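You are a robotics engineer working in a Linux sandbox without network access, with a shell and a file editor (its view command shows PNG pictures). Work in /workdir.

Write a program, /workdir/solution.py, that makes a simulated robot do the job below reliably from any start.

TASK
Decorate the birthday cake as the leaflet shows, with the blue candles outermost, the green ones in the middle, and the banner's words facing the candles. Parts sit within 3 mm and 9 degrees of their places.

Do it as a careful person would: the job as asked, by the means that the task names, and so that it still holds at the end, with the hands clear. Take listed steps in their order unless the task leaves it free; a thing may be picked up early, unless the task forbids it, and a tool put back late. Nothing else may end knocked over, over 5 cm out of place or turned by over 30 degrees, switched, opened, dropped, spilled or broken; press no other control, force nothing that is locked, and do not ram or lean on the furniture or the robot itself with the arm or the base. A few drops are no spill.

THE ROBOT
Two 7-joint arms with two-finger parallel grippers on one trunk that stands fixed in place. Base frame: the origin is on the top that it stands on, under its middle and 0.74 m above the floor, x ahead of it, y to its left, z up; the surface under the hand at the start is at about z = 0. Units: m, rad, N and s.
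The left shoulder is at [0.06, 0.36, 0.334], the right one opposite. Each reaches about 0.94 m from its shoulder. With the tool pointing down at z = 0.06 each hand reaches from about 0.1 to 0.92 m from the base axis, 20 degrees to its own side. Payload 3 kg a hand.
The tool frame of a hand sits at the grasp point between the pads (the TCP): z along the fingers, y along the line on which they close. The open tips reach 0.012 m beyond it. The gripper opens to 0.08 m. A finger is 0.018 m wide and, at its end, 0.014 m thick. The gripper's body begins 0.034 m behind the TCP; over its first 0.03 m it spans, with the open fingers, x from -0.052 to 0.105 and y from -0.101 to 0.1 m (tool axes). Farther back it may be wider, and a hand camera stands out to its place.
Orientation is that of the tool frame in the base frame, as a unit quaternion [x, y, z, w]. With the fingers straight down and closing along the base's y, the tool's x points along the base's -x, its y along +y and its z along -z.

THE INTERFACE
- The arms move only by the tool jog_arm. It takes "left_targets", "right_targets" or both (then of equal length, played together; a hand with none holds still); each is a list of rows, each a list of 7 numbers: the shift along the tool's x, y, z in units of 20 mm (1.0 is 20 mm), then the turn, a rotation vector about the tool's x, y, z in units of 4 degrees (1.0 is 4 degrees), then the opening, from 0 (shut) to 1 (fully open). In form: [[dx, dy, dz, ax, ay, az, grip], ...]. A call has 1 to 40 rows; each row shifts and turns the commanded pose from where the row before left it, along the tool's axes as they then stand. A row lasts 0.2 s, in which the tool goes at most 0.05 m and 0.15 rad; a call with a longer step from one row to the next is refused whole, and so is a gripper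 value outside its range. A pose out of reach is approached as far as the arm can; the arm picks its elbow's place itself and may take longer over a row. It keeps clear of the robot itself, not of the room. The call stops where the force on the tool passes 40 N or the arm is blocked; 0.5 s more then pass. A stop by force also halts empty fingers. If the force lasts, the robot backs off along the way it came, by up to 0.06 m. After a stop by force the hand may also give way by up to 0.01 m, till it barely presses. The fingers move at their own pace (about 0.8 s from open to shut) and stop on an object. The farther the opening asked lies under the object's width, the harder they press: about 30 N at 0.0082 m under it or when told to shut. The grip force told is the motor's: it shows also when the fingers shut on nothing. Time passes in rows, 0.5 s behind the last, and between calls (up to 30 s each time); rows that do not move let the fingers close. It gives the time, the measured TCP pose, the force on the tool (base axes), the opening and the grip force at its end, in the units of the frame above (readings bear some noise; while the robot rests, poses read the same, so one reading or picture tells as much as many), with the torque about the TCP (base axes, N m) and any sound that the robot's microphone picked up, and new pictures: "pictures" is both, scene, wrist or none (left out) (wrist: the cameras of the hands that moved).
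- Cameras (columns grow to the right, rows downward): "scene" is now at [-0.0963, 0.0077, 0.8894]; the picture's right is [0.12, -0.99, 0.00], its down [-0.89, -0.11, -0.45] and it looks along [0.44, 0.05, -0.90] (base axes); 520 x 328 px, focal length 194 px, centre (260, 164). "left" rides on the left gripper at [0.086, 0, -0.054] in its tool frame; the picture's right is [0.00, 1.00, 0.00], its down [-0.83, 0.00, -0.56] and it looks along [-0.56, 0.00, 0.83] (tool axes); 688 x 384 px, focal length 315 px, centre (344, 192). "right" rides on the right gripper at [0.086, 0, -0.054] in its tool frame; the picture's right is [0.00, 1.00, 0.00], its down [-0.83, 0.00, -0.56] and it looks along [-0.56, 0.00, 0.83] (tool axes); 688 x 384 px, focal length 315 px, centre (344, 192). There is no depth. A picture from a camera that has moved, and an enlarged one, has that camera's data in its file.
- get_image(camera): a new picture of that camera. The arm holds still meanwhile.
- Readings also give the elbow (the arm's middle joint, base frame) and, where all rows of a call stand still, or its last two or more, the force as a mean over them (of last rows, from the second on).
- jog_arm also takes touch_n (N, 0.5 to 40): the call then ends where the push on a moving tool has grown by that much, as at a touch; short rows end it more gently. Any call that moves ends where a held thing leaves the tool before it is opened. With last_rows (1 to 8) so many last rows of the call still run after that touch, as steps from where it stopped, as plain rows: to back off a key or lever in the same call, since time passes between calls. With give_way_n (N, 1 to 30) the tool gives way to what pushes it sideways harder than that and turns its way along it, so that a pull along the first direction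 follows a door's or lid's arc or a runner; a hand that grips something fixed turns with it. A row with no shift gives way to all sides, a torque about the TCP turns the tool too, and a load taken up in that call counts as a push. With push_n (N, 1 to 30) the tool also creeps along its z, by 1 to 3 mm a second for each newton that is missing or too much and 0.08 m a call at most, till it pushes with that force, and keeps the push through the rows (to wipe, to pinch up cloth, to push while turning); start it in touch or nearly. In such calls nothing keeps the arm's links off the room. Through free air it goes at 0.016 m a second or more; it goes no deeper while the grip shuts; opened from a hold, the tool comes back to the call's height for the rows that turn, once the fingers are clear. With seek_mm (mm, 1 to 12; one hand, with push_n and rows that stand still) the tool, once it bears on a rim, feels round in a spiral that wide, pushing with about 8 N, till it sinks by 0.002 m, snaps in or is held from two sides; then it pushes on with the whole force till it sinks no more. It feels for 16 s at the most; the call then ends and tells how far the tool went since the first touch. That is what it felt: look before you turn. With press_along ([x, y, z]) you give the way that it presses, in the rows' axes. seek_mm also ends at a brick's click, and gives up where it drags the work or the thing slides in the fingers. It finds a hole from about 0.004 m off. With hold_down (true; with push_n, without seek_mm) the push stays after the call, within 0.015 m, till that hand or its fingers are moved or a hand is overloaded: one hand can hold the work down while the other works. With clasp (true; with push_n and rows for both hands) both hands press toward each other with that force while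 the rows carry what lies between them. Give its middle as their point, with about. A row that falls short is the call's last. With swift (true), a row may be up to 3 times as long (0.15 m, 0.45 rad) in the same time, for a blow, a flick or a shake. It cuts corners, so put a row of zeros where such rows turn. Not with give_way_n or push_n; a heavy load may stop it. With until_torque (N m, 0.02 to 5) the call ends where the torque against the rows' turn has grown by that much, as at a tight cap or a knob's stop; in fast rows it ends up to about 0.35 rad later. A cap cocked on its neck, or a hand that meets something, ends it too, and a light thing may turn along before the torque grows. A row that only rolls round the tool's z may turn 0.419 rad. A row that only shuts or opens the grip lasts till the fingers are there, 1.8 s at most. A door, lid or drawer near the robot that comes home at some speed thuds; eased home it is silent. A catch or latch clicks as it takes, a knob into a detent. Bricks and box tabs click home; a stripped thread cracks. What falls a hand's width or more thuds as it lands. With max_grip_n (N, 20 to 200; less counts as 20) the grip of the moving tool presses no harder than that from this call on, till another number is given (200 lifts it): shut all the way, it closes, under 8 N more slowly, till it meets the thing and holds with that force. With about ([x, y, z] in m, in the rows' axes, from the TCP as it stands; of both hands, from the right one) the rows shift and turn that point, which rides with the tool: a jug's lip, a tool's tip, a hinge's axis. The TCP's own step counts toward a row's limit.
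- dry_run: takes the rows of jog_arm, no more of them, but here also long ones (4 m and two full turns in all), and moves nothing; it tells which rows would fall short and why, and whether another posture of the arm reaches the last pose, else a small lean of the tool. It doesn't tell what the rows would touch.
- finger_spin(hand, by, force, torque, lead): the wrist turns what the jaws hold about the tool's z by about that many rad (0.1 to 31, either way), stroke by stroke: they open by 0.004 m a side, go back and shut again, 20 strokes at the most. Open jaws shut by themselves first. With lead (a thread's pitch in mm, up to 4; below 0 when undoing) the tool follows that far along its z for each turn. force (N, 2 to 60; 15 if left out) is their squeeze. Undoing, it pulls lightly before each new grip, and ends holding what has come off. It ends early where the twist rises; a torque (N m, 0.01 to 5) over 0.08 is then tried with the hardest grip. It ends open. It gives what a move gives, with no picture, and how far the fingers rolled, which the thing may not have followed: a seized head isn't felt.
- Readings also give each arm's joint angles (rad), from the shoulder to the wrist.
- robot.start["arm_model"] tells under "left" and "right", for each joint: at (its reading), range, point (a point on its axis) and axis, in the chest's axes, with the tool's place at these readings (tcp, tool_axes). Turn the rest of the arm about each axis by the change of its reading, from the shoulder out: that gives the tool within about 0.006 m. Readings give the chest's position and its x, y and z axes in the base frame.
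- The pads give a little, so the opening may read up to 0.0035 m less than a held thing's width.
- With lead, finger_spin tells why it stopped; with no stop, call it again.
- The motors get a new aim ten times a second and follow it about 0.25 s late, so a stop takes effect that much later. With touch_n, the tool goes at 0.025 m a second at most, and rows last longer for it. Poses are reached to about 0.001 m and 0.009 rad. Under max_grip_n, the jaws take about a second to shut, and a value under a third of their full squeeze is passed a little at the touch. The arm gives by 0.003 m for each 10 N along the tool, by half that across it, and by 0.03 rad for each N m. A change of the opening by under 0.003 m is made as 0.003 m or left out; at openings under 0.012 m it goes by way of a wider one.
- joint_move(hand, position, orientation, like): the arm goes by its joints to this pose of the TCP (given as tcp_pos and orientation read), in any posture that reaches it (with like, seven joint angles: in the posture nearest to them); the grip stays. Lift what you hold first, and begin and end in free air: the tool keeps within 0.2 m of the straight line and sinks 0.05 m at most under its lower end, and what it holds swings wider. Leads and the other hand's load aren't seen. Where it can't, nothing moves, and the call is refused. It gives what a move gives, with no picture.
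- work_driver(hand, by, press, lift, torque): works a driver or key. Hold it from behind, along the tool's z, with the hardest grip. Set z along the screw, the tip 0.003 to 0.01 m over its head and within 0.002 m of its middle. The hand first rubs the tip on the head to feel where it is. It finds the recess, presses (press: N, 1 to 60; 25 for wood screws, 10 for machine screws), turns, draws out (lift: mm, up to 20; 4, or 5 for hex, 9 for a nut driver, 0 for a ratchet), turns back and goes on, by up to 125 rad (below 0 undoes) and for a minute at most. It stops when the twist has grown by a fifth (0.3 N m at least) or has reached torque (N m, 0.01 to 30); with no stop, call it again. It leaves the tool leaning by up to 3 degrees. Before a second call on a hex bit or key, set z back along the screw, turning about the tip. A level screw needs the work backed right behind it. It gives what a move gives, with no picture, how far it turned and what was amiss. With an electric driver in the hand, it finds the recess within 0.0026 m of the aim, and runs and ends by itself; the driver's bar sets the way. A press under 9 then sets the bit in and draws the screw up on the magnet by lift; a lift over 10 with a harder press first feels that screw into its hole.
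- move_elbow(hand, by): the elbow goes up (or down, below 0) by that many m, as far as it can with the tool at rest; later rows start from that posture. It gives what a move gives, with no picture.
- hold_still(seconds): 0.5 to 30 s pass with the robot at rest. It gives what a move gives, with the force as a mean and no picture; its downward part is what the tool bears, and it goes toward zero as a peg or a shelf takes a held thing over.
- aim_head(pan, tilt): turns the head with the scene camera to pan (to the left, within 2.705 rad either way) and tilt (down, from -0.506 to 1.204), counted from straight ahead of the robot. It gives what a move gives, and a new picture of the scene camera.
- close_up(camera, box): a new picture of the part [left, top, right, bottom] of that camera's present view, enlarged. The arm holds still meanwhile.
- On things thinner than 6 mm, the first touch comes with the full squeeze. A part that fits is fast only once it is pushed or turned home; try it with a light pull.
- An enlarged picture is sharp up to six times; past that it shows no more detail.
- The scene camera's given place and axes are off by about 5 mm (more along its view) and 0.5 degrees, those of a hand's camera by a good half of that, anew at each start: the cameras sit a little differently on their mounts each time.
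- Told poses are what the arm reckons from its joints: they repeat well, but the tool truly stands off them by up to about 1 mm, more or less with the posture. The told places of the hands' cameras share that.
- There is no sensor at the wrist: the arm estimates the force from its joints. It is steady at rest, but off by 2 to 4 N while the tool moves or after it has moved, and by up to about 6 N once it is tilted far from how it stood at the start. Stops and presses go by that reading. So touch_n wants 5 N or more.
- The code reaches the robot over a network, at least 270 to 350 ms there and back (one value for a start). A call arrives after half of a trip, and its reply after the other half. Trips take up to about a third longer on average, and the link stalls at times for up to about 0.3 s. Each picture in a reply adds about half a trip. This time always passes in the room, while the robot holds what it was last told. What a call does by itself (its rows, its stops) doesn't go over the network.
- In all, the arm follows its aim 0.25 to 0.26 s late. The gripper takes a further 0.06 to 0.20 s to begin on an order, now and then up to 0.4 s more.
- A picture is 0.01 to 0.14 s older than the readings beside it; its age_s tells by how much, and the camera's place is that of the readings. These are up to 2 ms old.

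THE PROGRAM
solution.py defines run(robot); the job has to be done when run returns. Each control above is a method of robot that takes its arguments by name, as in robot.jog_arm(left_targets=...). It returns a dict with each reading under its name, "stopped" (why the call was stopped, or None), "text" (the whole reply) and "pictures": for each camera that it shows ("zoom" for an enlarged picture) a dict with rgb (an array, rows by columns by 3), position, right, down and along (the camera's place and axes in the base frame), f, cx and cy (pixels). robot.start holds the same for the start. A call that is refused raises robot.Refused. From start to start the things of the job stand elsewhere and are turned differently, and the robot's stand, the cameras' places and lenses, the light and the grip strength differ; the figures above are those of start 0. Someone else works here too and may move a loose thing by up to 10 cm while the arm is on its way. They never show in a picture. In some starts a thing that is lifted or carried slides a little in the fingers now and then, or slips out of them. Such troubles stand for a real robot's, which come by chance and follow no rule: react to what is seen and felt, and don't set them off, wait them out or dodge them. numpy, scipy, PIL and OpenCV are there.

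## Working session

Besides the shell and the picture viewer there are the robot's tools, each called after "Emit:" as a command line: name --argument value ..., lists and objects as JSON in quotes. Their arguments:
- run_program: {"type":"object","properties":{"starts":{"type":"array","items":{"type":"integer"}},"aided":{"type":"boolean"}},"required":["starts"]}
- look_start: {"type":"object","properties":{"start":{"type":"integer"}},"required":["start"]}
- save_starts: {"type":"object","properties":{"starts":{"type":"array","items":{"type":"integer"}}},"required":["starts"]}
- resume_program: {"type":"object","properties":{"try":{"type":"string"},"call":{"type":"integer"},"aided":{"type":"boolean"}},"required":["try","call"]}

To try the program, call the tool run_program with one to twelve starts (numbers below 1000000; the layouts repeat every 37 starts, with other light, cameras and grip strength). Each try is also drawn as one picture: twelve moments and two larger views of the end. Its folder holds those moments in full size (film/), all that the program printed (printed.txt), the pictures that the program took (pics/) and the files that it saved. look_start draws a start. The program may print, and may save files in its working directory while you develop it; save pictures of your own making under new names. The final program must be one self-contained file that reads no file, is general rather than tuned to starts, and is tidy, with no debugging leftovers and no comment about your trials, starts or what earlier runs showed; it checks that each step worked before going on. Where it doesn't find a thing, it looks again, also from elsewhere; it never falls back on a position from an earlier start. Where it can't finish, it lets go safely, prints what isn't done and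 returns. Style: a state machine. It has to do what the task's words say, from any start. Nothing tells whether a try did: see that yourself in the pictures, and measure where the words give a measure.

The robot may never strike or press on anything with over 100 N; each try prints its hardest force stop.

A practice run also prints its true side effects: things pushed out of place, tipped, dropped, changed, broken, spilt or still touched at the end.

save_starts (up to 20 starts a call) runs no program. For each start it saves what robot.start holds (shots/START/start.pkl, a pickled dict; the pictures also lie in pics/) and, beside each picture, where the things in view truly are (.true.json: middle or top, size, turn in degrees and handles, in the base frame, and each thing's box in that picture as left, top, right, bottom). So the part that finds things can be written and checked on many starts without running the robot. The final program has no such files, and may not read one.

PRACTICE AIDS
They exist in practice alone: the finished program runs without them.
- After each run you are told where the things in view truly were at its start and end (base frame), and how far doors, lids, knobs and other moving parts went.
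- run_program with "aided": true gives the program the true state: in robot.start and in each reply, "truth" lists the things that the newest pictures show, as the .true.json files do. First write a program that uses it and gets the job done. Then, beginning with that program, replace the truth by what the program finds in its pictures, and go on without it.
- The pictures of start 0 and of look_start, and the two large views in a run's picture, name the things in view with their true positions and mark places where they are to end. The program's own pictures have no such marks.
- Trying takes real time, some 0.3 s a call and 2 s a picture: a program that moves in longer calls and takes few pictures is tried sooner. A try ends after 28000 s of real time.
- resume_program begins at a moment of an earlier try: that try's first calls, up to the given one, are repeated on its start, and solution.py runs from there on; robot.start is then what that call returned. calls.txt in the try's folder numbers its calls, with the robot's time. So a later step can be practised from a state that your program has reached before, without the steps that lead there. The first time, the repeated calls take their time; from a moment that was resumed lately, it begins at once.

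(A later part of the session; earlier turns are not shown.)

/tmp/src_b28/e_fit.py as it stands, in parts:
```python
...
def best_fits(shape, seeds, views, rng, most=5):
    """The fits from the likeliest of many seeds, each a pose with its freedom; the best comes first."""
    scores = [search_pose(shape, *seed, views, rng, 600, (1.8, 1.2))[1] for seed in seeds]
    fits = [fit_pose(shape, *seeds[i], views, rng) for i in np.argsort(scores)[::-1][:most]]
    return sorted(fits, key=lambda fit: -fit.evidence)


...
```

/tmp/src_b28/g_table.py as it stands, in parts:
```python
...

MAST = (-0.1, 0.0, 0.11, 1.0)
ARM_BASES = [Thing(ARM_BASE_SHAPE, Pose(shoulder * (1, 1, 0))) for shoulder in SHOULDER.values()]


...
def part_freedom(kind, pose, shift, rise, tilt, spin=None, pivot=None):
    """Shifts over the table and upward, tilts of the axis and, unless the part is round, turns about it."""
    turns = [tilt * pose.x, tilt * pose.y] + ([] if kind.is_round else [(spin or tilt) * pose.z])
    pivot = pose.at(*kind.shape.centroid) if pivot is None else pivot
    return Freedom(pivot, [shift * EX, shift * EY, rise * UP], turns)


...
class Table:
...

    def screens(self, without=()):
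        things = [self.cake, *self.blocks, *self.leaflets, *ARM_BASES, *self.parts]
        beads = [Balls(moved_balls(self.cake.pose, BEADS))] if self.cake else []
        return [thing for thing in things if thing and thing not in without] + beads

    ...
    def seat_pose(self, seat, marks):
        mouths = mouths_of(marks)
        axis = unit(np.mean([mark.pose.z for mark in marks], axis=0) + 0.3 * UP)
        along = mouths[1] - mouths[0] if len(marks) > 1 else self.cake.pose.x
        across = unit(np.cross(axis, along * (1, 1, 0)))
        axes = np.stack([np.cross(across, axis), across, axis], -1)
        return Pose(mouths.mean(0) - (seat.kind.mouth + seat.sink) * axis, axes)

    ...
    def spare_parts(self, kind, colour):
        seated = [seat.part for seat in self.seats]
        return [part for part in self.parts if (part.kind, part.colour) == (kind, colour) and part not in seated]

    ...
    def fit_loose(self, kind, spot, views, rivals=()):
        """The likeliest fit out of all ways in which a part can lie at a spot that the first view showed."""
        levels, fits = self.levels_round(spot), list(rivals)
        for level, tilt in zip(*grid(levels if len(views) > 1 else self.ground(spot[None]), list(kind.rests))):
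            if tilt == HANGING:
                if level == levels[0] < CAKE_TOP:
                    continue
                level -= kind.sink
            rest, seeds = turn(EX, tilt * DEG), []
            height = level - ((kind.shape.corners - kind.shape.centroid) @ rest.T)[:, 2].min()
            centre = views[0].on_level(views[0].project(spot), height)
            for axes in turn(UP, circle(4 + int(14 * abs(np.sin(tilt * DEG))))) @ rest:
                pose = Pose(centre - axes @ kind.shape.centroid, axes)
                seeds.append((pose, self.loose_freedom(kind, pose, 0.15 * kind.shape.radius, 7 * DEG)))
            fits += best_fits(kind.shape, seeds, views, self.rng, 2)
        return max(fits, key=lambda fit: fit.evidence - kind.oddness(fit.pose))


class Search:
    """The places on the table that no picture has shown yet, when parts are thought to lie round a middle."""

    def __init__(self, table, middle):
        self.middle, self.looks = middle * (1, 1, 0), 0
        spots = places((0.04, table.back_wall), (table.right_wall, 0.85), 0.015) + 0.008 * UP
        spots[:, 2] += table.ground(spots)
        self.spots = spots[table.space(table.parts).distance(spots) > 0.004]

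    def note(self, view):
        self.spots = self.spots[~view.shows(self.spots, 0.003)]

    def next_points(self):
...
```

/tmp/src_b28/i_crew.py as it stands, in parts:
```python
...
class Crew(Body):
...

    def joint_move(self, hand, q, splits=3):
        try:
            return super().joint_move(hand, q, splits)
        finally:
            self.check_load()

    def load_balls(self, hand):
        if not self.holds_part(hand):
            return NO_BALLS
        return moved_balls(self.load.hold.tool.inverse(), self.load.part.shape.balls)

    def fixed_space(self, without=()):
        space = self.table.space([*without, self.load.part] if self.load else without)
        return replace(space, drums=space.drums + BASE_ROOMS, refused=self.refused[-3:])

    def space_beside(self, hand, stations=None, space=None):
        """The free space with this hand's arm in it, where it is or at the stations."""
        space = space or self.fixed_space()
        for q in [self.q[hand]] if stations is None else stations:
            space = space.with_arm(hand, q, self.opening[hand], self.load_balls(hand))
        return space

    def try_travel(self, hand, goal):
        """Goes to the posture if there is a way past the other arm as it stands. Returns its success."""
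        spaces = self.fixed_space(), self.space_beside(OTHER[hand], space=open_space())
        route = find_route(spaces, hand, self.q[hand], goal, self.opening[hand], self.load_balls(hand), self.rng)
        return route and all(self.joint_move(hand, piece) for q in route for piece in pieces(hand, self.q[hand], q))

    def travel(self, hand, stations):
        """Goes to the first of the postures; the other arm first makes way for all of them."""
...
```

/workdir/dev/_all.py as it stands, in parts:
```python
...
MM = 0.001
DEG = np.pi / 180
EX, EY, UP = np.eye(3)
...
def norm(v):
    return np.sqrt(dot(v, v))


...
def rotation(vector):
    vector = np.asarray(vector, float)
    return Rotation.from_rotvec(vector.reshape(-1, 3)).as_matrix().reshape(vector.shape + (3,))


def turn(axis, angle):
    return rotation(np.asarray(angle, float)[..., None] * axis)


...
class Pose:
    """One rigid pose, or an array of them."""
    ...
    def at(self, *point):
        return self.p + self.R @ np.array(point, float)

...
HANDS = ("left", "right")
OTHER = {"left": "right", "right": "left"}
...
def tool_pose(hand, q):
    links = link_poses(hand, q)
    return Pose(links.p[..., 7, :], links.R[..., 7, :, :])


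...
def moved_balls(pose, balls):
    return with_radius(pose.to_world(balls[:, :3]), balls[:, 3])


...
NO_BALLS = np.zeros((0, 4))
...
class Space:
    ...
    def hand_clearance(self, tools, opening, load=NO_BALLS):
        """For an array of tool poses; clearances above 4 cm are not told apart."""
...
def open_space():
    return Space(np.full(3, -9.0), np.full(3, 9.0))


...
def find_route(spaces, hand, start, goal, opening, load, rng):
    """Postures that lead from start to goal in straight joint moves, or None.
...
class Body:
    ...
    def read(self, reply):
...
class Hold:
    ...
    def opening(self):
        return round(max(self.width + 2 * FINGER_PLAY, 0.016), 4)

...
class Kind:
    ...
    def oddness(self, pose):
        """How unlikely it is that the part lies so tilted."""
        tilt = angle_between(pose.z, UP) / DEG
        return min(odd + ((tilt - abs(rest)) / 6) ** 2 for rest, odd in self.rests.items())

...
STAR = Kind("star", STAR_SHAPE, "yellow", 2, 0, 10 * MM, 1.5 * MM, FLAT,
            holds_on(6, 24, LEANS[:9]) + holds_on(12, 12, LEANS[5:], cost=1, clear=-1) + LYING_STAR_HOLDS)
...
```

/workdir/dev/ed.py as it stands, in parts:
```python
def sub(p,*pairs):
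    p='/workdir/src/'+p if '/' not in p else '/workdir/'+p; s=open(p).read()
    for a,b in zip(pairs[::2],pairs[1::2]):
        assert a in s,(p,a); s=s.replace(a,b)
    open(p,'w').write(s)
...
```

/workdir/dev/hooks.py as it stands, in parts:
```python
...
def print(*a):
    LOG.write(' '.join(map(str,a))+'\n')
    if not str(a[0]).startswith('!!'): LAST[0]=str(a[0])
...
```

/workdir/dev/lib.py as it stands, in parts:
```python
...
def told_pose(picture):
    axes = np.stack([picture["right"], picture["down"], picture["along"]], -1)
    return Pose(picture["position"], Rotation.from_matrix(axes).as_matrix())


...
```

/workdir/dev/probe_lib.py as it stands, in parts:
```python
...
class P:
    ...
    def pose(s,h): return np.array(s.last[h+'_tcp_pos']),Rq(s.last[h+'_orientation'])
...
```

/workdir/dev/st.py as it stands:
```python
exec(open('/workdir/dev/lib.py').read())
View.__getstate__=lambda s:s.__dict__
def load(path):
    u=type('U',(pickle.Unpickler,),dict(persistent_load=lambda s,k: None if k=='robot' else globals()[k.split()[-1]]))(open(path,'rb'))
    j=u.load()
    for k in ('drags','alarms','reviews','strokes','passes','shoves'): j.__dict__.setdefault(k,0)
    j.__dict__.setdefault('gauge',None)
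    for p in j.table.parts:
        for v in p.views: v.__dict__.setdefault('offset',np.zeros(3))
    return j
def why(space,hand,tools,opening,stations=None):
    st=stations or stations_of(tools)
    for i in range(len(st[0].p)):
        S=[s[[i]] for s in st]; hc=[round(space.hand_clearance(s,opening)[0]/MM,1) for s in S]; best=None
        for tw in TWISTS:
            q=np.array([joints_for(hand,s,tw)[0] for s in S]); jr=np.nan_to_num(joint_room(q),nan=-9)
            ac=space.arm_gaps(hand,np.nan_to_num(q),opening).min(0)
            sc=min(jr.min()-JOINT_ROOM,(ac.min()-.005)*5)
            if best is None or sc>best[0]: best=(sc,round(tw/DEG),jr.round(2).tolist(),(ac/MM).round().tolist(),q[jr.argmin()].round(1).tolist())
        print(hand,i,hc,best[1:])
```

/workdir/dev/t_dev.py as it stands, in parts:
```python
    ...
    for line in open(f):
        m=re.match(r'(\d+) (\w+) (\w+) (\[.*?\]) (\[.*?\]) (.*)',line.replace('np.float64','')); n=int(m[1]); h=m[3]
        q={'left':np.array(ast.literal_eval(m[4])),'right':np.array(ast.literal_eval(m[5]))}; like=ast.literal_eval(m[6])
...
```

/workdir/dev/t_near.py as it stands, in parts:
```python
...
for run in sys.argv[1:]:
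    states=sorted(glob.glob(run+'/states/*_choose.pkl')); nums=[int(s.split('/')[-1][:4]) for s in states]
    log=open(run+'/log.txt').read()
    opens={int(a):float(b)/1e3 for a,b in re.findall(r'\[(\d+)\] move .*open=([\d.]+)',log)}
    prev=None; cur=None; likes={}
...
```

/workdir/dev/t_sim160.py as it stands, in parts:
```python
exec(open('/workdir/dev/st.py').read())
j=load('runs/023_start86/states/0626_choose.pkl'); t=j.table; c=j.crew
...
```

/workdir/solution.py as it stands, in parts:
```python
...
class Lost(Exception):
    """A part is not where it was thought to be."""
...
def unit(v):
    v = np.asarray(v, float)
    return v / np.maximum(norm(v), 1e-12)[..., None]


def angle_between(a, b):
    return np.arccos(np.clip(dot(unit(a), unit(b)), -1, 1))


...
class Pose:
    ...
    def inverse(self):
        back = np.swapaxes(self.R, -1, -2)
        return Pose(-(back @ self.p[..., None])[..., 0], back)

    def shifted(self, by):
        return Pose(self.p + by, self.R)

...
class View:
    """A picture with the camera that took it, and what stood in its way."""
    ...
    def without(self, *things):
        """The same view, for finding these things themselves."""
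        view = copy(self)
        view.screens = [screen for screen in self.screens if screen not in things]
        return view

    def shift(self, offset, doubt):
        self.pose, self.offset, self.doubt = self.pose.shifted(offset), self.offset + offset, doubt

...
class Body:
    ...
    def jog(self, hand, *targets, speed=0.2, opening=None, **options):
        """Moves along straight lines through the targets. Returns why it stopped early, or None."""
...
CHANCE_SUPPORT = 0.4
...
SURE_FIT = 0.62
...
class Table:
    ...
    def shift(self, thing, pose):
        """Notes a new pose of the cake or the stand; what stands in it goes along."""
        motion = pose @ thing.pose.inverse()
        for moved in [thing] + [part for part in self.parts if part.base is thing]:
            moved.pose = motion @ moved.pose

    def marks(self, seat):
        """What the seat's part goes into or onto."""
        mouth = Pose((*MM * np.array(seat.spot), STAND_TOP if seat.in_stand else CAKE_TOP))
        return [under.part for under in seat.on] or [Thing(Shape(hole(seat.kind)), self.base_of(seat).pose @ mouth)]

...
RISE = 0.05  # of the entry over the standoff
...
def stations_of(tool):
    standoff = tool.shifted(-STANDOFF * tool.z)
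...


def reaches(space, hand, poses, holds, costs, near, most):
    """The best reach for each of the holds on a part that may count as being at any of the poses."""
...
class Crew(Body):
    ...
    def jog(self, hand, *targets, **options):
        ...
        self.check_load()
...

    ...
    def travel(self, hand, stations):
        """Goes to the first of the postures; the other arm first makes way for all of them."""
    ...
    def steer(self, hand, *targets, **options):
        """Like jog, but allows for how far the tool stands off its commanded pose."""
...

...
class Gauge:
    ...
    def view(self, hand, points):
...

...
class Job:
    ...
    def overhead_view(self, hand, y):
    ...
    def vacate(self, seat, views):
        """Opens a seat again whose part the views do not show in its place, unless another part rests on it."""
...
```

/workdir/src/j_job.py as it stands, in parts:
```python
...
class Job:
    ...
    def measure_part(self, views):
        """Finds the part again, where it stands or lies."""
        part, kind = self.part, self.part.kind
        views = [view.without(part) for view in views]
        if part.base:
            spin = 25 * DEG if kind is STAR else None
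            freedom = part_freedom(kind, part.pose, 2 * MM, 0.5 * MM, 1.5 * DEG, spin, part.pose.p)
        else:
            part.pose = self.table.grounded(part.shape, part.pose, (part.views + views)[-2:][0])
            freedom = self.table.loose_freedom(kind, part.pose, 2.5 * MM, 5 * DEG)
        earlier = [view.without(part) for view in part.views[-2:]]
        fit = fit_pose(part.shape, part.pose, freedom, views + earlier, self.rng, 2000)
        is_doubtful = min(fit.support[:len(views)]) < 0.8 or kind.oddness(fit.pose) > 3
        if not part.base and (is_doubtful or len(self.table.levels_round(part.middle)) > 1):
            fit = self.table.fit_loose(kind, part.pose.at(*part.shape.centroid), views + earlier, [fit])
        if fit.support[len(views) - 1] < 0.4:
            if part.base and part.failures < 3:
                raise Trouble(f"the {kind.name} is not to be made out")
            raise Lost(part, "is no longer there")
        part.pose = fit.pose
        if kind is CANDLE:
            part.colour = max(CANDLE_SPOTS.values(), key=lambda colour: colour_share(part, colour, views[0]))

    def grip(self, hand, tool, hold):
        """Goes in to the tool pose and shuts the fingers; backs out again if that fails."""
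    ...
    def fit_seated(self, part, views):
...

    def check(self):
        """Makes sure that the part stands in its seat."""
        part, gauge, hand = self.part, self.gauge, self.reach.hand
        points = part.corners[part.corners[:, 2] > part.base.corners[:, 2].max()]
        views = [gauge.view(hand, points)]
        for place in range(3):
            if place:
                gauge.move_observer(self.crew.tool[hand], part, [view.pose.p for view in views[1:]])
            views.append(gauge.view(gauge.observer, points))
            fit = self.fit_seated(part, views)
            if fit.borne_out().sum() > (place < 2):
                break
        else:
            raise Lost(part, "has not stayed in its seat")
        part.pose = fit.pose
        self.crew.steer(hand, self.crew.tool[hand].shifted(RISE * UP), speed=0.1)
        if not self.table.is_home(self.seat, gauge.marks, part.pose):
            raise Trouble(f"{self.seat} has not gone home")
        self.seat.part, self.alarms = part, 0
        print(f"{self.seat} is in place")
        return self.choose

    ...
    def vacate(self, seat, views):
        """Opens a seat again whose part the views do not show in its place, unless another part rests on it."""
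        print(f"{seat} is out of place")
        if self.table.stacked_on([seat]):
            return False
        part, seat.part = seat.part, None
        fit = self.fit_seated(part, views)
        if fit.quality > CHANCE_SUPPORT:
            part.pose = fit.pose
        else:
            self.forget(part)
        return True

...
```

View /workdir/v/a.png

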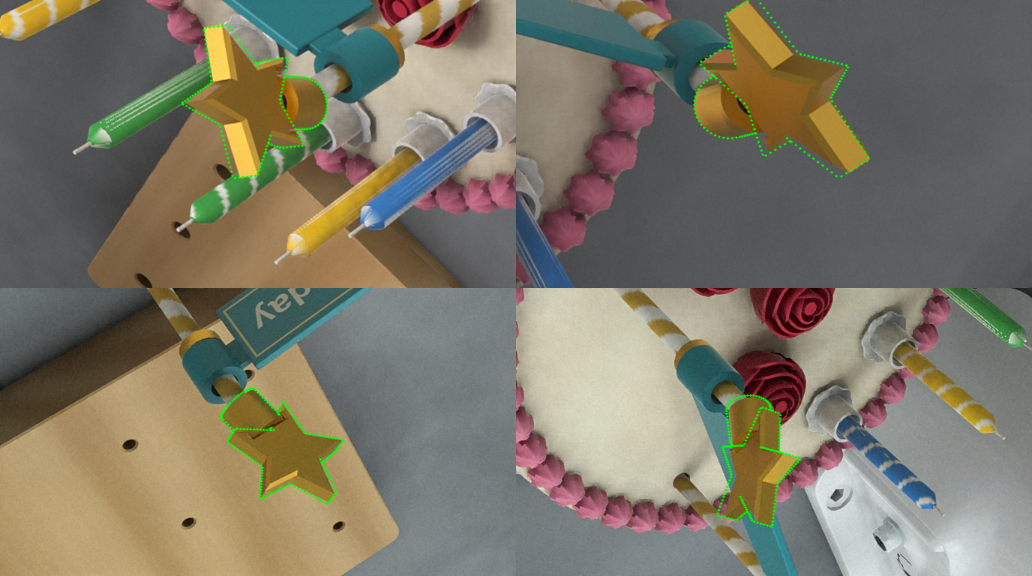

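```bash
cd /workdir; cat dev/ed.py; python - <<'E'
exec(open('/workdir/dev/ed.py').read())
sub('g_table.py','''        return max(fits, key=lambda fit: fit.evidence - kind.oddness(fit.pose))
''','''        return max(fits, key=lambda fit: fit.evidence - kind.oddness(fit.pose))

    def fit_askew(self, seat, marks, views, count=250):
        """The likeliest fit for a part that has come partly out of its seat and leans there."""
        kind, home, depth = seat.kind, self.seat_pose(seat, marks), seat.kind.mouth + seat.sink
        spins = self.rng.uniform(-np.pi, np.pi, count) * (kind is STAR)
        axes = rotation(self.rng.normal(size=(count, 3)) * DEG * (18, 18, 0)) @ turn(UP, spins) @ home.R
        leaning = Pose(home.at(0, 0, depth), axes) @ Pose(-self.rng.uniform(kind.mouth, depth, (count, 1)) * UP)
        poses = [leaning[i] for i in range(count)]
        for _ in range(3):
            seeds = [(pose, part_freedom(kind, pose, 1.5 * MM, 2 * MM, 7 * DEG, 15 * DEG)) for pose in poses]
            fits = best_fits(kind.shape, seeds, views, self.rng)
            poses = 4 * [fit.pose for fit in fits]
        return fits[0]
''')
sub('g_table.py','''    def screens(self, without=()):
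''','''    def berth(self):
        """The parts on the cake, swollen by the extra room that a passing arm leaves them where it can."""
        balls = [moved_balls(seat.part.pose, seat.part.shape.balls[::3]) for seat in self.seats if seat.part]
        return replace(open_space(), balls=np.concatenate([NO_BALLS, *balls]) + (0, 0, 0, BERTH))

    def screens(self, without=()):
''')
sub('g_table.py','''MAST = (-0.1, 0.0, 0.11, 1.0)
''','''MAST = (-0.1, 0.0, 0.11, 1.0)
BERTH = 0.02
''')
sub('i_crew.py','''        spaces = self.fixed_space(), self.space_beside(OTHER[hand], space=open_space())
        route = find_route(spaces, hand, self.q[hand], goal, self.opening[hand], self.load_balls(hand), self.rng)
''','''        spaces = self.fixed_space(), self.space_beside(OTHER[hand], space=open_space())
        trip = hand, self.q[hand], goal, self.opening[hand], self.load_balls(hand), self.rng
        route = find_route(spaces, *trip)
        route = route and (find_route([*spaces, self.table.berth()], *trip) or route)
''')
E
sed -n '/def balls/,/def hides/p' src/e_fit.py | head -12
cat > dev/t_berth.py <<'E'
exec(open('/workdir/dev/st.py').read())
import re,ast
rng=np.random.default_rng(0); R=[]; T0=time.time()
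for run in sys.argv[1:]:
    states=sorted(glob.glob(run+'/states/*_choose.pkl')); nums=[int(s.split('/')[-1][:4]) for s in states]
    log=open(run+'/log.txt').read()
    opens={int(a):float(b)/1e3 for a,b in re.findall(r'\[(\d+)\] move .*open=([\d.]+)',log)}
    L=[]
    for line in open(run+'/q.txt'):
        m=re.match(r'(\d+) (\w+) (\w+) (\[.*?\]) (\[.*?\]) (.*)',line.replace('np.float64',''))
        L.append((int(m[1]),m[2],m[3],{'left':np.array(ast.literal_eval(m[4])),'right':np.array(ast.literal_eval(m[5]))}))
    i=1; cur=None
    while i<len(L):
        n,kind,h,q=L[i]
        if kind!='joint_move' or n<nums[8]: i+=1; continue
        e=i
        while e+1<len(L) and L[e+1][1:3]==(kind,h) and L[e+1][0]==L[e][0]+1: e+=1
        k=max(a for a,x in enumerate(nums) if x<n)
        if k!=cur: cur=k; j=load(states[k]); c=j.crew; c.load=None
        c.q=dict(L[i-1][3]); op=round(opens[n],3); c.opening={x:op for x in HANDS}
        spaces=c.fixed_space(j.table.spare_parts(j.table.seats[min(19,sum(bool(s.part) for s in j.table.seats))].kind,'white')),c.space_beside(OTHER[h],space=open_space())
        trip=h,c.q[h],L[e][3][h],op,NO_BALLS,rng; b=j.table.berth()
        t0=time.time(); r1=find_route(spaces,*trip); t1=time.time(); r2=r1 and find_route([*spaces,b],*trip); t2=time.time()
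        def mid(r):
            if not r: return np.nan
            Q=np.concatenate([np.linspace(a,z,40) for a,z in zip([c.q[h]]+r,r)]); P=tool_pose(h,Q); g=b.hand_clearance(P,op)+BERTH
            far=(norm(P.p-P.p[0])>.1)&(norm(P.p-P.p[-1])>.1)
            return g[far].min(initial=.06)
        R.append((len(r1 or []),len(r2 or []),t1-t0,t2-t1,mid(r1),mid(r2 or r1))); i=e+1
    if time.time()-T0>300: break
R=np.array(R); ok=R[:,0]>0
print(len(R),'plain ok',ok.sum(),'berth ok',(R[:,1]>0).sum(),'legs',R[R[:,1]>0,:2].mean(0),'cpu',R[ok,2:4].mean(0),R[ok,2:4].max(0))
for c_ in (4,5): print(np.histogram(R[ok,c_],[0,.015,.02,.025,.03,.035,.04,1])[0])
E
timeout 560 python dev/t_berth.py runs/027_start{58,63,115,120}
```

```text
def sub(p,*pairs):
    p='/workdir/src/'+p if '/' not in p else '/workdir/'+p; s=open(p).read()
    for a,b in zip(pairs[::2],pairs[1::2]):
        assert a in s,(p,a); s=s.replace(a,b)
    open(p,'w').write(s)
def between(p,a,b,new):
    p='/workdir/src/'+p if '/' not in p else '/workdir/'+p; s=open(p).read()
    i=s.index(a); j=s.index(b,i) if b else len(s); open(p,'w').write(s[:i]+new+s[j:])
    def balls(self):
        """Small balls all over the edges, to keep clear of."""
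        points = np.concatenate([self.corners, self.edges[0]])
        _, first = np.unique(np.rint(points / 0.0065), axis=0, return_index=True)
        return with_radius(points[first], 1.2 * MM)

    def hides(self, points, eye, margin):
337 plain ok 333 berth ok 331 legs [1.6042 1.7946] cpu [0.3876 0.633 ] [ 6.5554 10.0264]
[  0   1  17  19  19  15 262]
[  0   0   0   1   2   5 325]
```

```bash
cd /workdir; grep -n "def fit_askew\|def berth\|^BERTH" src/g_table.py; grep -n "berth" src/i_crew.py; grep -n "fit_askew" src/j_job.py; cmp solution.py /tmp/solution_028.py && echo "solution.py is the 028 file"
```

```text
6:BERTH = 0.02
134:    def berth(self):
362:    def fit_askew(self, seat, marks, views, count=250):
78:        route = route and (find_route([*spaces, self.table.berth()], *trip) or route)
solution.py is the 028 file
```

```bash
cd /workdir; python - <<'E'
exec(open('/workdir/dev/ed.py').read())
sub('j_job.py','''        else:
            raise Lost(part, "has not stayed in its seat")
        part.pose = fit.pose
''','''        else:
            fit = self.table.fit_askew(self.seat, gauge.marks, [view.without(part) for view in views])
            if fit.quality < SURE_FIT:
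                raise Lost(part, "has not stayed in its seat")
        part.pose = fit.pose
''','''        part, seat.part = seat.part, None
        fit = self.fit_seated(part, views)
        if fit.quality > CHANCE_SUPPORT:
            part.pose = fit.pose
''','''        part, seat.part = seat.part, None
        askew = self.table.fit_askew(seat, self.table.marks(seat), [view.without(part) for view in views[-4:]])
        fit = max(self.fit_seated(part, views), askew, key=lambda fit: fit.quality)
        if fit.quality > CHANCE_SUPPORT:
            part.pose, part.views = fit.pose, views[-2:]
''','''            spin = 25 * DEG if kind is STAR else None
            freedom = part_freedom(kind, part.pose, 2 * MM, 0.5 * MM, 1.5 * DEG, spin, part.pose.p)
''','''            spin, play = 25 * DEG if kind is STAR else None, 3 if angle_between(part.pose.z, UP) > 8 * DEG else 1
            freedom = part_freedom(kind, part.pose, 2 * MM, 0.5 * MM * play, 1.5 * DEG * play, spin, part.pose.p)
''')
E
cat > dev/probe3.py <<'E'

def _short(job):
    job.table.seats=job.table.seats[:8]
def _perch(job):
    """dev only: leaves a star leaning on its post's tip, as a knock would."""
    if getattr(job,'perched',0): return
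    job.perched=1; t,c=job.table,job.crew
    seat=t.seats[7]; part=job.part=seat.part; job.seat=seat; home=part.pose
    space=c.fixed_space([part]); holds=[h for h in STAR.holds if h.width<.007 and angle_between(h.tool.z,-UP)<50*DEG]
    r=min([x for h in HANDS for x in reaches(space,h,part.pose@STAR.spins,holds,np.zeros(len(holds)),c.q[h],1)],key=lambda x:x.cost)
    c.travel(r.hand,r.q); c.jog(r.hand,opening=r.hold.opening); c.steer(r.hand,stations_of(r.tool)[1]); job.grip(r.hand,r.tool,r.hold)
    rel=home.inverse()@c.tool[r.hand]; tip=home.at(0,0,.0105)
    ax=unit(home.x*.5+home.y*.85)
    def at(a,rise): return Pose(tip,turn(ax,a*DEG)@home.R)@Pose(-(.0105-rise*MM)*UP)@rel
    c.steer(r.hand,at(0,4),at(14,4.8),at(28,5),speed=.006)
    c.jog(r.hand,opening=r.hold.opening); c.steer(r.hand,stations_of(c.tool[r.hand])[1],speed=.05); c.steer(r.hand,c.tool[r.hand].shifted(RISE*UP))
    print('PERCHED')
E
(cat src/*.py; echo; cat dev/hooks.py dev/probe3.py; echo "DEV=dict(troubles=10,real=1200,setup=_short,before={'review':_perch})") > solution.py; python -m py_compile solution.py && echo ok
```

```text
ok
```

Emit:
run_program --starts '[58,63]'

```text
start 58: the program ran to its end; ended at 37 s after 16 calls; force stops 0; side effects: none; picture: runs/031_start58/film.png
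truly, at the start (base frame, m): birthday cake middle [0.316, -0.059, 0.047], turned -177.0 degrees; sugar rose middle [0.33, 0.158, 0.029], turned 142.0 degrees; sugar rose middle [0.606, 0.332, 0.02], turned -158.0 degrees; sugar rose middle [0.479, 0.161, 0.02], turned 177.0 degrees; candle holder middle [0.582, 0.187, 0.008], turned -2.0 degrees; candle holder middle [0.499, 0.282, 0.008], turned -113.0 degrees; striped banner post middle [0.397, -0.279, 0.081], turned -106.0 degrees; striped banner post middle [0.356, -0.425, 0.081], turned -106.0 degrees; birthday banner middle [0.335, -0.342, 0.038], turned -106.0 degrees; cake leaflet middle [0.628, -0.052, 0.133], turned -89.0 degrees; candle stand middle [0.31, -0.335, 0.026], turned -106.0 degrees; rose stand middle [0.357, 0.255, 0.015], turned -90.0 degrees
truly, at the end (base frame, m): birthday cake middle [0.316, -0.059, 0.047], turned -177.0 degrees; sugar rose middle [0.33, 0.158, 0.029], turned 142.0 degrees; sugar rose middle [0.606, 0.332, 0.02], turned -158.0 degrees; sugar rose middle [0.479, 0.161, 0.02], turned 177.0 degrees; candle holder middle [0.085, 0.234, 0.008], turned -8.0 degrees; candle holder middle [0.582, 0.187, 0.008], turned -2.0 degrees; candle holder middle [0.202, 0.205, 0.013], turned -155.0 degrees; candle holder middle [0.499, 0.282, 0.008], turned -113.0 degrees; candle holder middle [0.177, 0.198, 0.008], turned -17.0 degrees; candle holder middle [0.344, 0.429, 0.008], turned 106.0 degrees; blue candle middle [0.291, -0.329, 0.043], turned -106.0 degrees; yellow candle middle [0.264, -0.259, 0.043], turned -106.0 degrees; green candle middle [0.232, -0.375, 0.043], turned -106.0 degrees; green candle middle [0.308, -0.271, 0.043], turned -106.0 degrees; yellow candle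 middle [0.275, -0.387, 0.043], turned -106.0 degrees; blue candle middle [0.248, -0.317, 0.043], turned -106.0 degrees
Traceback (most recent call last):
  File "solution.py", line 2783, in run
    state=job.step(state)
  File "solution.py", line 2127, in step
    return state()
  File "solution.py", line 2194, in survey
    table.read_candle_colours(crew.shoot("right", table.stand.corners, 0.02).without(*table.parts))
    ~~~~~~~~~~~~~~~~~~~~~~~~~^^^^^^^^^^^^^^^^^^^^^^^^^^^^^^^^^^^^^^^^^^^^^^^^^^^^^^^^^^^^^^^^^^^^^^
  File "solution.py", line 1594, in read_candle_colours
    best = max(permutations(colours, len(candles)), key=lambda order: sum(map(dict.get, shares, order)))
ValueError: max() iterable argument is empty

done 0 t=32 real=61 cpu=23 []

start 63: the program ran to its end; ended at 37 s after 16 calls; force stops 0; side effects: none; picture: runs/031_start63/film.png
truly, at the start (base frame, m): birthday cake middle [0.339, -0.135, 0.047], turned -84.0 degrees; sugar rose middle [0.475, 0.061, 0.014], turned 92.0 degrees; sugar rose middle [0.43, 0.276, 0.021], turned 147.0 degrees; sugar rose middle [0.199, 0.022, 0.02], turned 50.0 degrees; candle holder middle [0.103, 0.206, 0.013], turned -70.0 degrees; candle holder middle [0.089, 0.073, 0.008], turned -147.0 degrees; candle holder middle [0.196, 0.232, 0.012], turned -61.0 degrees; candle holder middle [0.477, 0.127, 0.008], turned -135.0 degrees; candle holder middle [0.523, 0.101, 0.008], turned 160.0 degrees; candle holder middle [0.138, 0.156, 0.013], turned -89.0 degrees; yellow candle middle [0.31, -0.521, 0.043], turned -78.0 degrees; striped banner post middle [0.368, -0.369, 0.081], turned -78.0 degrees; striped banner post middle [0.399, -0.517, 0.081], turned -78.0 degrees; birthday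 banner middle [0.343, -0.452, 0.038], turned -78.0 degrees; gold star middle [0.38, -0.416, 0.048], turned -78.0 degrees; gold star middle [0.391, -0.471, 0.048], turned -78.0 degrees
truly, at the end (base frame, m): birthday cake middle [0.339, -0.135, 0.047], turned -84.0 degrees; sugar rose middle [0.475, 0.061, 0.014], turned 92.0 degrees; sugar rose middle [0.43, 0.276, 0.021], turned 147.0 degrees; sugar rose middle [0.199, 0.022, 0.02], turned 50.0 degrees; candle holder middle [0.103, 0.206, 0.013], turned -70.0 degrees; candle holder middle [0.089, 0.073, 0.008], turned -147.0 degrees; candle holder middle [0.196, 0.232, 0.012], turned -61.0 degrees; candle holder middle [0.477, 0.127, 0.008], turned -135.0 degrees; candle holder middle [0.523, 0.101, 0.008], turned 160.0 degrees; candle holder middle [0.138, 0.156, 0.013], turned -89.0 degrees; blue candle middle [0.298, -0.462, 0.043], turned -78.0 degrees; yellow candle middle [0.242, -0.412, 0.043], turned -78.0 degrees; green candle middle [0.266, -0.53, 0.043], turned -78.0 degrees; green candle middle [0.286, -0.403, 0.043], turned -78.0 degrees; yellow candle middle [0.31, -0.521, 0.043], turned -78.0 degrees; blue candle middle [0.254, -0.471, 0.043], turned -78.0 degrees
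Traceback (most recent call last):
  File "solution.py", line 2783, in run
    state=job.step(state)
  File "solution.py", line 2127, in step
    return state()
  File "solution.py", line 2194, in survey
    table.read_candle_colours(crew.shoot("right", table.stand.corners, 0.02).without(*table.parts))
    ~~~~~~~~~~~~~~~~~~~~~~~~~^^^^^^^^^^^^^^^^^^^^^^^^^^^^^^^^^^^^^^^^^^^^^^^^^^^^^^^^^^^^^^^^^^^^^^
  File "solution.py", line 1594, in read_candle_colours
    best = max(permutations(colours, len(candles)), key=lambda order: sum(map(dict.get, shares, order)))
ValueError: max() iterable argument is empty

done 0 t=32 real=61 cpu=21 []
```

```bash
cd /workdir; cp /tmp/solution_028.py solution.py; for d in $(ls -d runs/* | tail -2); do echo "#### $d"; sed -n '/== review/,$p' $d/log.txt | grep -v "^    \[" | cut -c1-190 | grep -v "rose\|post q\|banner q" | head -70; done
```

```text
#### runs/031_start58
#### runs/031_start63
```

```bash
cd /workdir; grep -n "def read_candle_colours" -A12 src/g_table.py; (cat src/*.py; echo; cat dev/hooks.py dev/probe3.py; echo "DEV=dict(troubles=10,real=1200,before={'choose':_short,'review':_perch})") > solution.py; python -m py_compile solution.py && echo ok
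```

```text
309:    def read_candle_colours(self, view):
310-        """Shares out the colours that are still needed among the candles in the stand."""
311-        candles = [part for part in self.parts if part.kind is CANDLE and part.base is self.stand]
312-        colours = [seat.colour for seat in self.seats if seat.kind is CANDLE]
313-        shares = [{colour: colour_share(part, colour, view) for colour in set(colours)} for part in candles]
314-        best = max(permutations(colours, len(candles)), key=lambda order: sum(map(dict.get, shares, order)))
315-        for part, colour in zip(candles, best):
316-            part.colour = colour
317-
318-    # ------------------------------------------------------------ loose parts
319-
320-    def stray_spots(self, view, colour):
321-        """Where the view shows the colour on the table with no known thing to account for it."""
ok
```

Emit:
run_program --starts '[58,63]'

```text
start 58: the program ran to its end; ended at 678 s after 245 calls; force stops 0; side effects: none; picture: runs/032_start58/film.png
truly, at the start (base frame, m): birthday cake middle [0.316, -0.059, 0.047], turned -177.0 degrees; sugar rose middle [0.33, 0.158, 0.029], turned 142.0 degrees; sugar rose middle [0.606, 0.332, 0.02], turned -158.0 degrees; sugar rose middle [0.479, 0.161, 0.02], turned 177.0 degrees; candle holder middle [0.582, 0.187, 0.008], turned -2.0 degrees; candle holder middle [0.499, 0.282, 0.008], turned -113.0 degrees; striped banner post middle [0.397, -0.279, 0.081], turned -106.0 degrees; striped banner post middle [0.356, -0.425, 0.081], turned -106.0 degrees; birthday banner middle [0.335, -0.342, 0.038], turned -106.0 degrees; cake leaflet middle [0.628, -0.052, 0.133], turned -89.0 degrees; candle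 stand middle [0.31, -0.335, 0.026], turned -106.0 degrees; rose stand middle [0.357, 0.255, 0.015], turned -90.0 degrees
truly, at the end (base frame, m): birthday cake middle [0.316, -0.059, 0.047], turned -177.0 degrees; sugar rose middle [0.33, 0.158, 0.029], turned 142.0 degrees; sugar rose middle [0.35, -0.066, 0.086], turned 116.0 degrees; sugar rose middle [0.315, -0.045, 0.086], turned -72.0 degrees; candle holder middle [0.582, 0.187, 0.008], turned -2.0 degrees; candle holder middle [0.499, 0.282, 0.008], turned -113.0 degrees; striped banner post middle [0.399, -0.285, 0.081], turned -49.0 degrees; striped banner post middle [0.356, -0.425, 0.081], turned -106.0 degrees; birthday banner middle [0.335, -0.342, 0.038], turned -106.0 degrees; rose stand middle [0.357, 0.255, 0.015], turned -90.0 degrees; candy cane middle [0.467, 0.511, 0.044], turned -90.0 degrees; pointed tree cookie middle [0.512, 0.543, 0.054], turned -90.0 degrees; cake leaflet middle [0.628, -0.052, 0.133], turned -89.0 degrees; gingerbread fence middle [0.382, 0.543, 0.03], turned -90.0 degrees; snowman cookie middle [0.447, 0.59, 0.041], turned -90.0 degrees; garden cookie rack middle [0.447, 0.595, 0.009], turned -90.0 degrees
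done 2 t=677 real=1221 cpu=356 ['55:no hand gets at the rose', '240:the rose is no longer there']

start 63: the program ran to its end; ended at 689 s after 291 calls; force stops 0; side effects: none; picture: runs/032_start63/film.png
truly, at the start (base frame, m): birthday cake middle [0.339, -0.135, 0.047], turned -84.0 degrees; sugar rose middle [0.475, 0.061, 0.014], turned 92.0 degrees; sugar rose middle [0.43, 0.276, 0.021], turned 147.0 degrees; sugar rose middle [0.199, 0.022, 0.02], turned 50.0 degrees; candle holder middle [0.103, 0.206, 0.013], turned -70.0 degrees; candle holder middle [0.089, 0.073, 0.008], turned -147.0 degrees; candle holder middle [0.196, 0.232, 0.012], turned -61.0 degrees; candle holder middle [0.477, 0.127, 0.008], turned -135.0 degrees; candle holder middle [0.523, 0.101, 0.008], turned 160.0 degrees; candle holder middle [0.138, 0.156, 0.013], turned -89.0 degrees; yellow candle middle [0.31, -0.521, 0.043], turned -78.0 degrees; striped banner post middle [0.368, -0.369, 0.081], turned -78.0 degrees; striped banner post middle [0.399, -0.517, 0.081], turned -78.0 degrees; birthday banner middle [0.343, -0.452, 0.038], turned -78.0 degrees; gold star middle [0.38, -0.416, 0.048], turned -78.0 degrees; gold star middle [0.391, -0.471, 0.048], turned -78.0 degrees
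truly, at the end (base frame, m): birthday cake middle [0.339, -0.135, 0.047], turned -84.0 degrees; sugar rose middle [0.352, -0.168, 0.086], turned 141.0 degrees; sugar rose middle [0.343, -0.101, 0.086], turned 159.0 degrees; sugar rose middle [0.326, -0.137, 0.086], turned -108.0 degrees; candle holder middle [0.103, 0.206, 0.013], turned -70.0 degrees; candle holder middle [0.089, 0.073, 0.008], turned -147.0 degrees; candle holder middle [0.196, 0.232, 0.012], turned -61.0 degrees; candle holder middle [0.477, 0.127, 0.008], turned -135.0 degrees; candle holder middle [0.523, 0.101, 0.008], turned 160.0 degrees; candle holder middle [0.138, 0.156, 0.013], turned -89.0 degrees; blue candle middle [0.298, -0.462, 0.043], turned -78.0 degrees; yellow candle middle [0.242, -0.412, 0.043], turned -78.0 degrees; green candle middle [0.266, -0.53, 0.043], turned -78.0 degrees; green candle middle [0.286, -0.403, 0.043], turned -78.0 degrees; yellow candle middle [0.31, -0.52, 0.043], turned -78.0 degrees; blue candle middle [0.254, -0.471, 0.043], turned -78.0 degrees
done 5 t=689 real=1209 cpu=268 []
```

```bash
cd /workdir; cp /tmp/solution_028.py solution.py; for d in $(ls -d runs/* | tail -2); do echo "#### $d"; sed -n '/== review/,$p' $d/log.txt | grep -v "^    \[" | cut -c1-190 | grep -v "rose\|post q\|banner q" | head -60; done
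```

```text
#### runs/032_start58
#### runs/032_start63
```

```bash
cd /workdir; cat > dev/probe4.py <<'E'

def _setup(j):
    t,c=j.table,j.crew
    c.aim=dict(c.tool); c.grip=dict(c.opening); c.load=None; c.refused=[]; c.mount_error={h:Pose() for h in HANDS}
    j.calibrated=set(); j.surveys=1; j.reviews=0
    t.shift(t.cake,Pose(np.array([.258,-.209,0]),turn(UP,7*DEG)))
    t.shift(t.stand,Pose(np.array([.286,-.514,0]),t.stand.pose.R))
    gone=[s.part for s in t.seats[11:] if s.part]; t.seats=t.seats[:11]
    t.parts=[p for p in t.parts if p.base and p not in gone]
    for s in t.seats: s.part.pose=t.seat_pose(s,t.marks(s)); s.failures=s.part.failures=0
    j.overhead_view('right',-0.4); j.overhead_view('left',0.0); print('calibrated',j.calibrated)
E
(cat src/*.py; echo; cat dev/hooks.py dev/probe3.py dev/probe4.py; echo "DEV=dict(state='/workdir/runs/023_start86/states/0626_choose.pkl',enter='review',troubles=6,real=1000,setup=_setup,save=(),before={'review':_perch})") > solution.py; python -m py_compile solution.py && echo ok
python - <<'E'
# offline smoke test of the new code before the simulator's time is spent
exec(open('/workdir/dev/st.py').read())
j=load('runs/023_start86/states/0626_choose.pkl'); t=j.table
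from PIL import Image
def V(n):
    f=glob.glob(f'runs/028_start160/pics/{n}_*.png')[0]; p=json.load(open(f[:-4]+'.json'))
    v=View(told_pose(p),p['f'],np.array([p['cx'],p['cy']])-.5,np.array(Image.open(f).convert('RGB'))); v.doubt=1.5*MM; v.screens=t.screens(); return v
t.shift(t.cake,Pose(np.array([.258,-.209,0]),turn(UP,7*DEG)))
for s in t.seats:
    if s.part: s.part.pose=t.seat_pose(s,t.marks(s))
views=[V(n) for n in (917,919,921,923,927,929)]
s=t.seats[7]; part=s.part; t0=time.time(); print(j.vacate(s,views),part in t.parts,angle_between(part.pose.z,UP)/DEG,part.pose.p,time.time()-t0)
for i in (0,5,8):
    s=t.seats[i]; t0=time.time(); f=t.fit_askew(s,t.marks(s),[v.without(s.part) for v in views[:2]]); print(s,round(f.quality,2),(f.pose.p-s.part.pose.p)*1e3,angle_between(f.pose.z,UP)/DEG,time.time()-t0)
E
```

```text
ok
the yellow star at (60, 48) mm is out of place
True True 31.052340270002254 [ 0.3075 -0.1502  0.191 ] 36.245787620544434
the red rose at (0, -14) mm 0.74 [-4.1667  4.3919  9.121 ] 13.674222581769481 15.279064655303955
the teal banner at (0, 48) mm 0.77 [0.064  2.6406 8.6812] 4.234630886373532 20.01111125946045
the white candle holder at (-68.6, -18.4) mm 0.62 [3.1239 4.86   4.5655] 10.16964867943394 14.895447492599487
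```

Emit:
resume_program --try "028_start160" --call 502 --aided true

```text
start 160: the program ran to its end; ended at 1228 s after 70 calls; force stops 0; side effects: none; picture: runs/033_start160/film.png
truly, at the start (base frame, m): birthday cake middle [0.258, -0.209, 0.047], turned 7.0 degrees; sugar rose middle [0.416, 0.196, 0.02], turned 134.0 degrees; sugar rose middle [0.504, 0.049, 0.021], turned -3.0 degrees; sugar rose middle [0.121, 0.211, 0.021], turned 30.0 degrees; candle holder middle [0.401, -0.133, 0.013], turned -64.0 degrees; candle holder middle [0.452, -0.204, 0.008], turned -55.0 degrees; candle holder middle [0.501, -0.194, 0.008], turned -31.0 degrees; candle holder middle [0.128, 0.109, 0.008], turned -105.0 degrees; green candle middle [0.273, -0.452, 0.043], turned -96.0 degrees; striped banner post middle [0.362, -0.445, 0.081], turned -96.0 degrees; striped banner post middle [0.345, -0.595, 0.081], turned -96.0 degrees; birthday banner middle [0.312, -0.517, 0.038], turned -96.0 degrees; gold star middle [0.359, -0.494, 0.048], turned -96.0 degrees; gold star middle [0.352, -0.549, 0.048], turned -96.0 degrees; candle stand middle [0.286, -0.514, 0.026], turned -96.0 degrees; cake leaflet middle [0.644, -0.273, 0.133], turned -90.0 degrees
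truly, at the end (base frame, m): birthday cake middle [0.258, -0.209, 0.047], turned 7.0 degrees; sugar rose middle [0.291, -0.197, 0.086], turned 122.0 degrees; sugar rose middle [0.26, -0.223, 0.086], turned -6.0 degrees; sugar rose middle [0.224, -0.205, 0.086], turned -172.0 degrees; candle holder middle [0.238, -0.28, 0.095], turned 108.0 degrees; candle holder middle [0.214, -0.264, 0.084], turned -20.0 degrees; candle holder middle [0.452, -0.204, 0.008], turned -55.0 degrees; candle holder middle [0.501, -0.194, 0.008], turned -31.0 degrees; candle holder middle [0.128, 0.109, 0.008], turned -105.0 degrees; candle holder middle [0.192, -0.235, 0.084], turned 25.0 degrees; blue candle middle [0.266, -0.512, 0.043], turned -96.0 degrees; yellow candle middle [0.228, -0.447, 0.043], turned -96.0 degrees; green candle middle [0.215, -0.566, 0.043], turned -96.0 degrees; green candle middle [0.273, -0.452, 0.043], turned -96.0 degrees; yellow candle middle [0.259, -0.571, 0.043], turned -96.0 degrees; blue candle middle [0.221, -0.507, 0.043], turned -96.0 degrees
done 10 t=1228 real=490 cpu=231 ['63:no hand gets at the candle holder', '63:no hand gets at the candle holder', '63:no hand gets at the candle holder', '70:no hand gets at the candle holder', '70:no hand gets at the candle holder', '70:no hand gets at the candle holder']
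```

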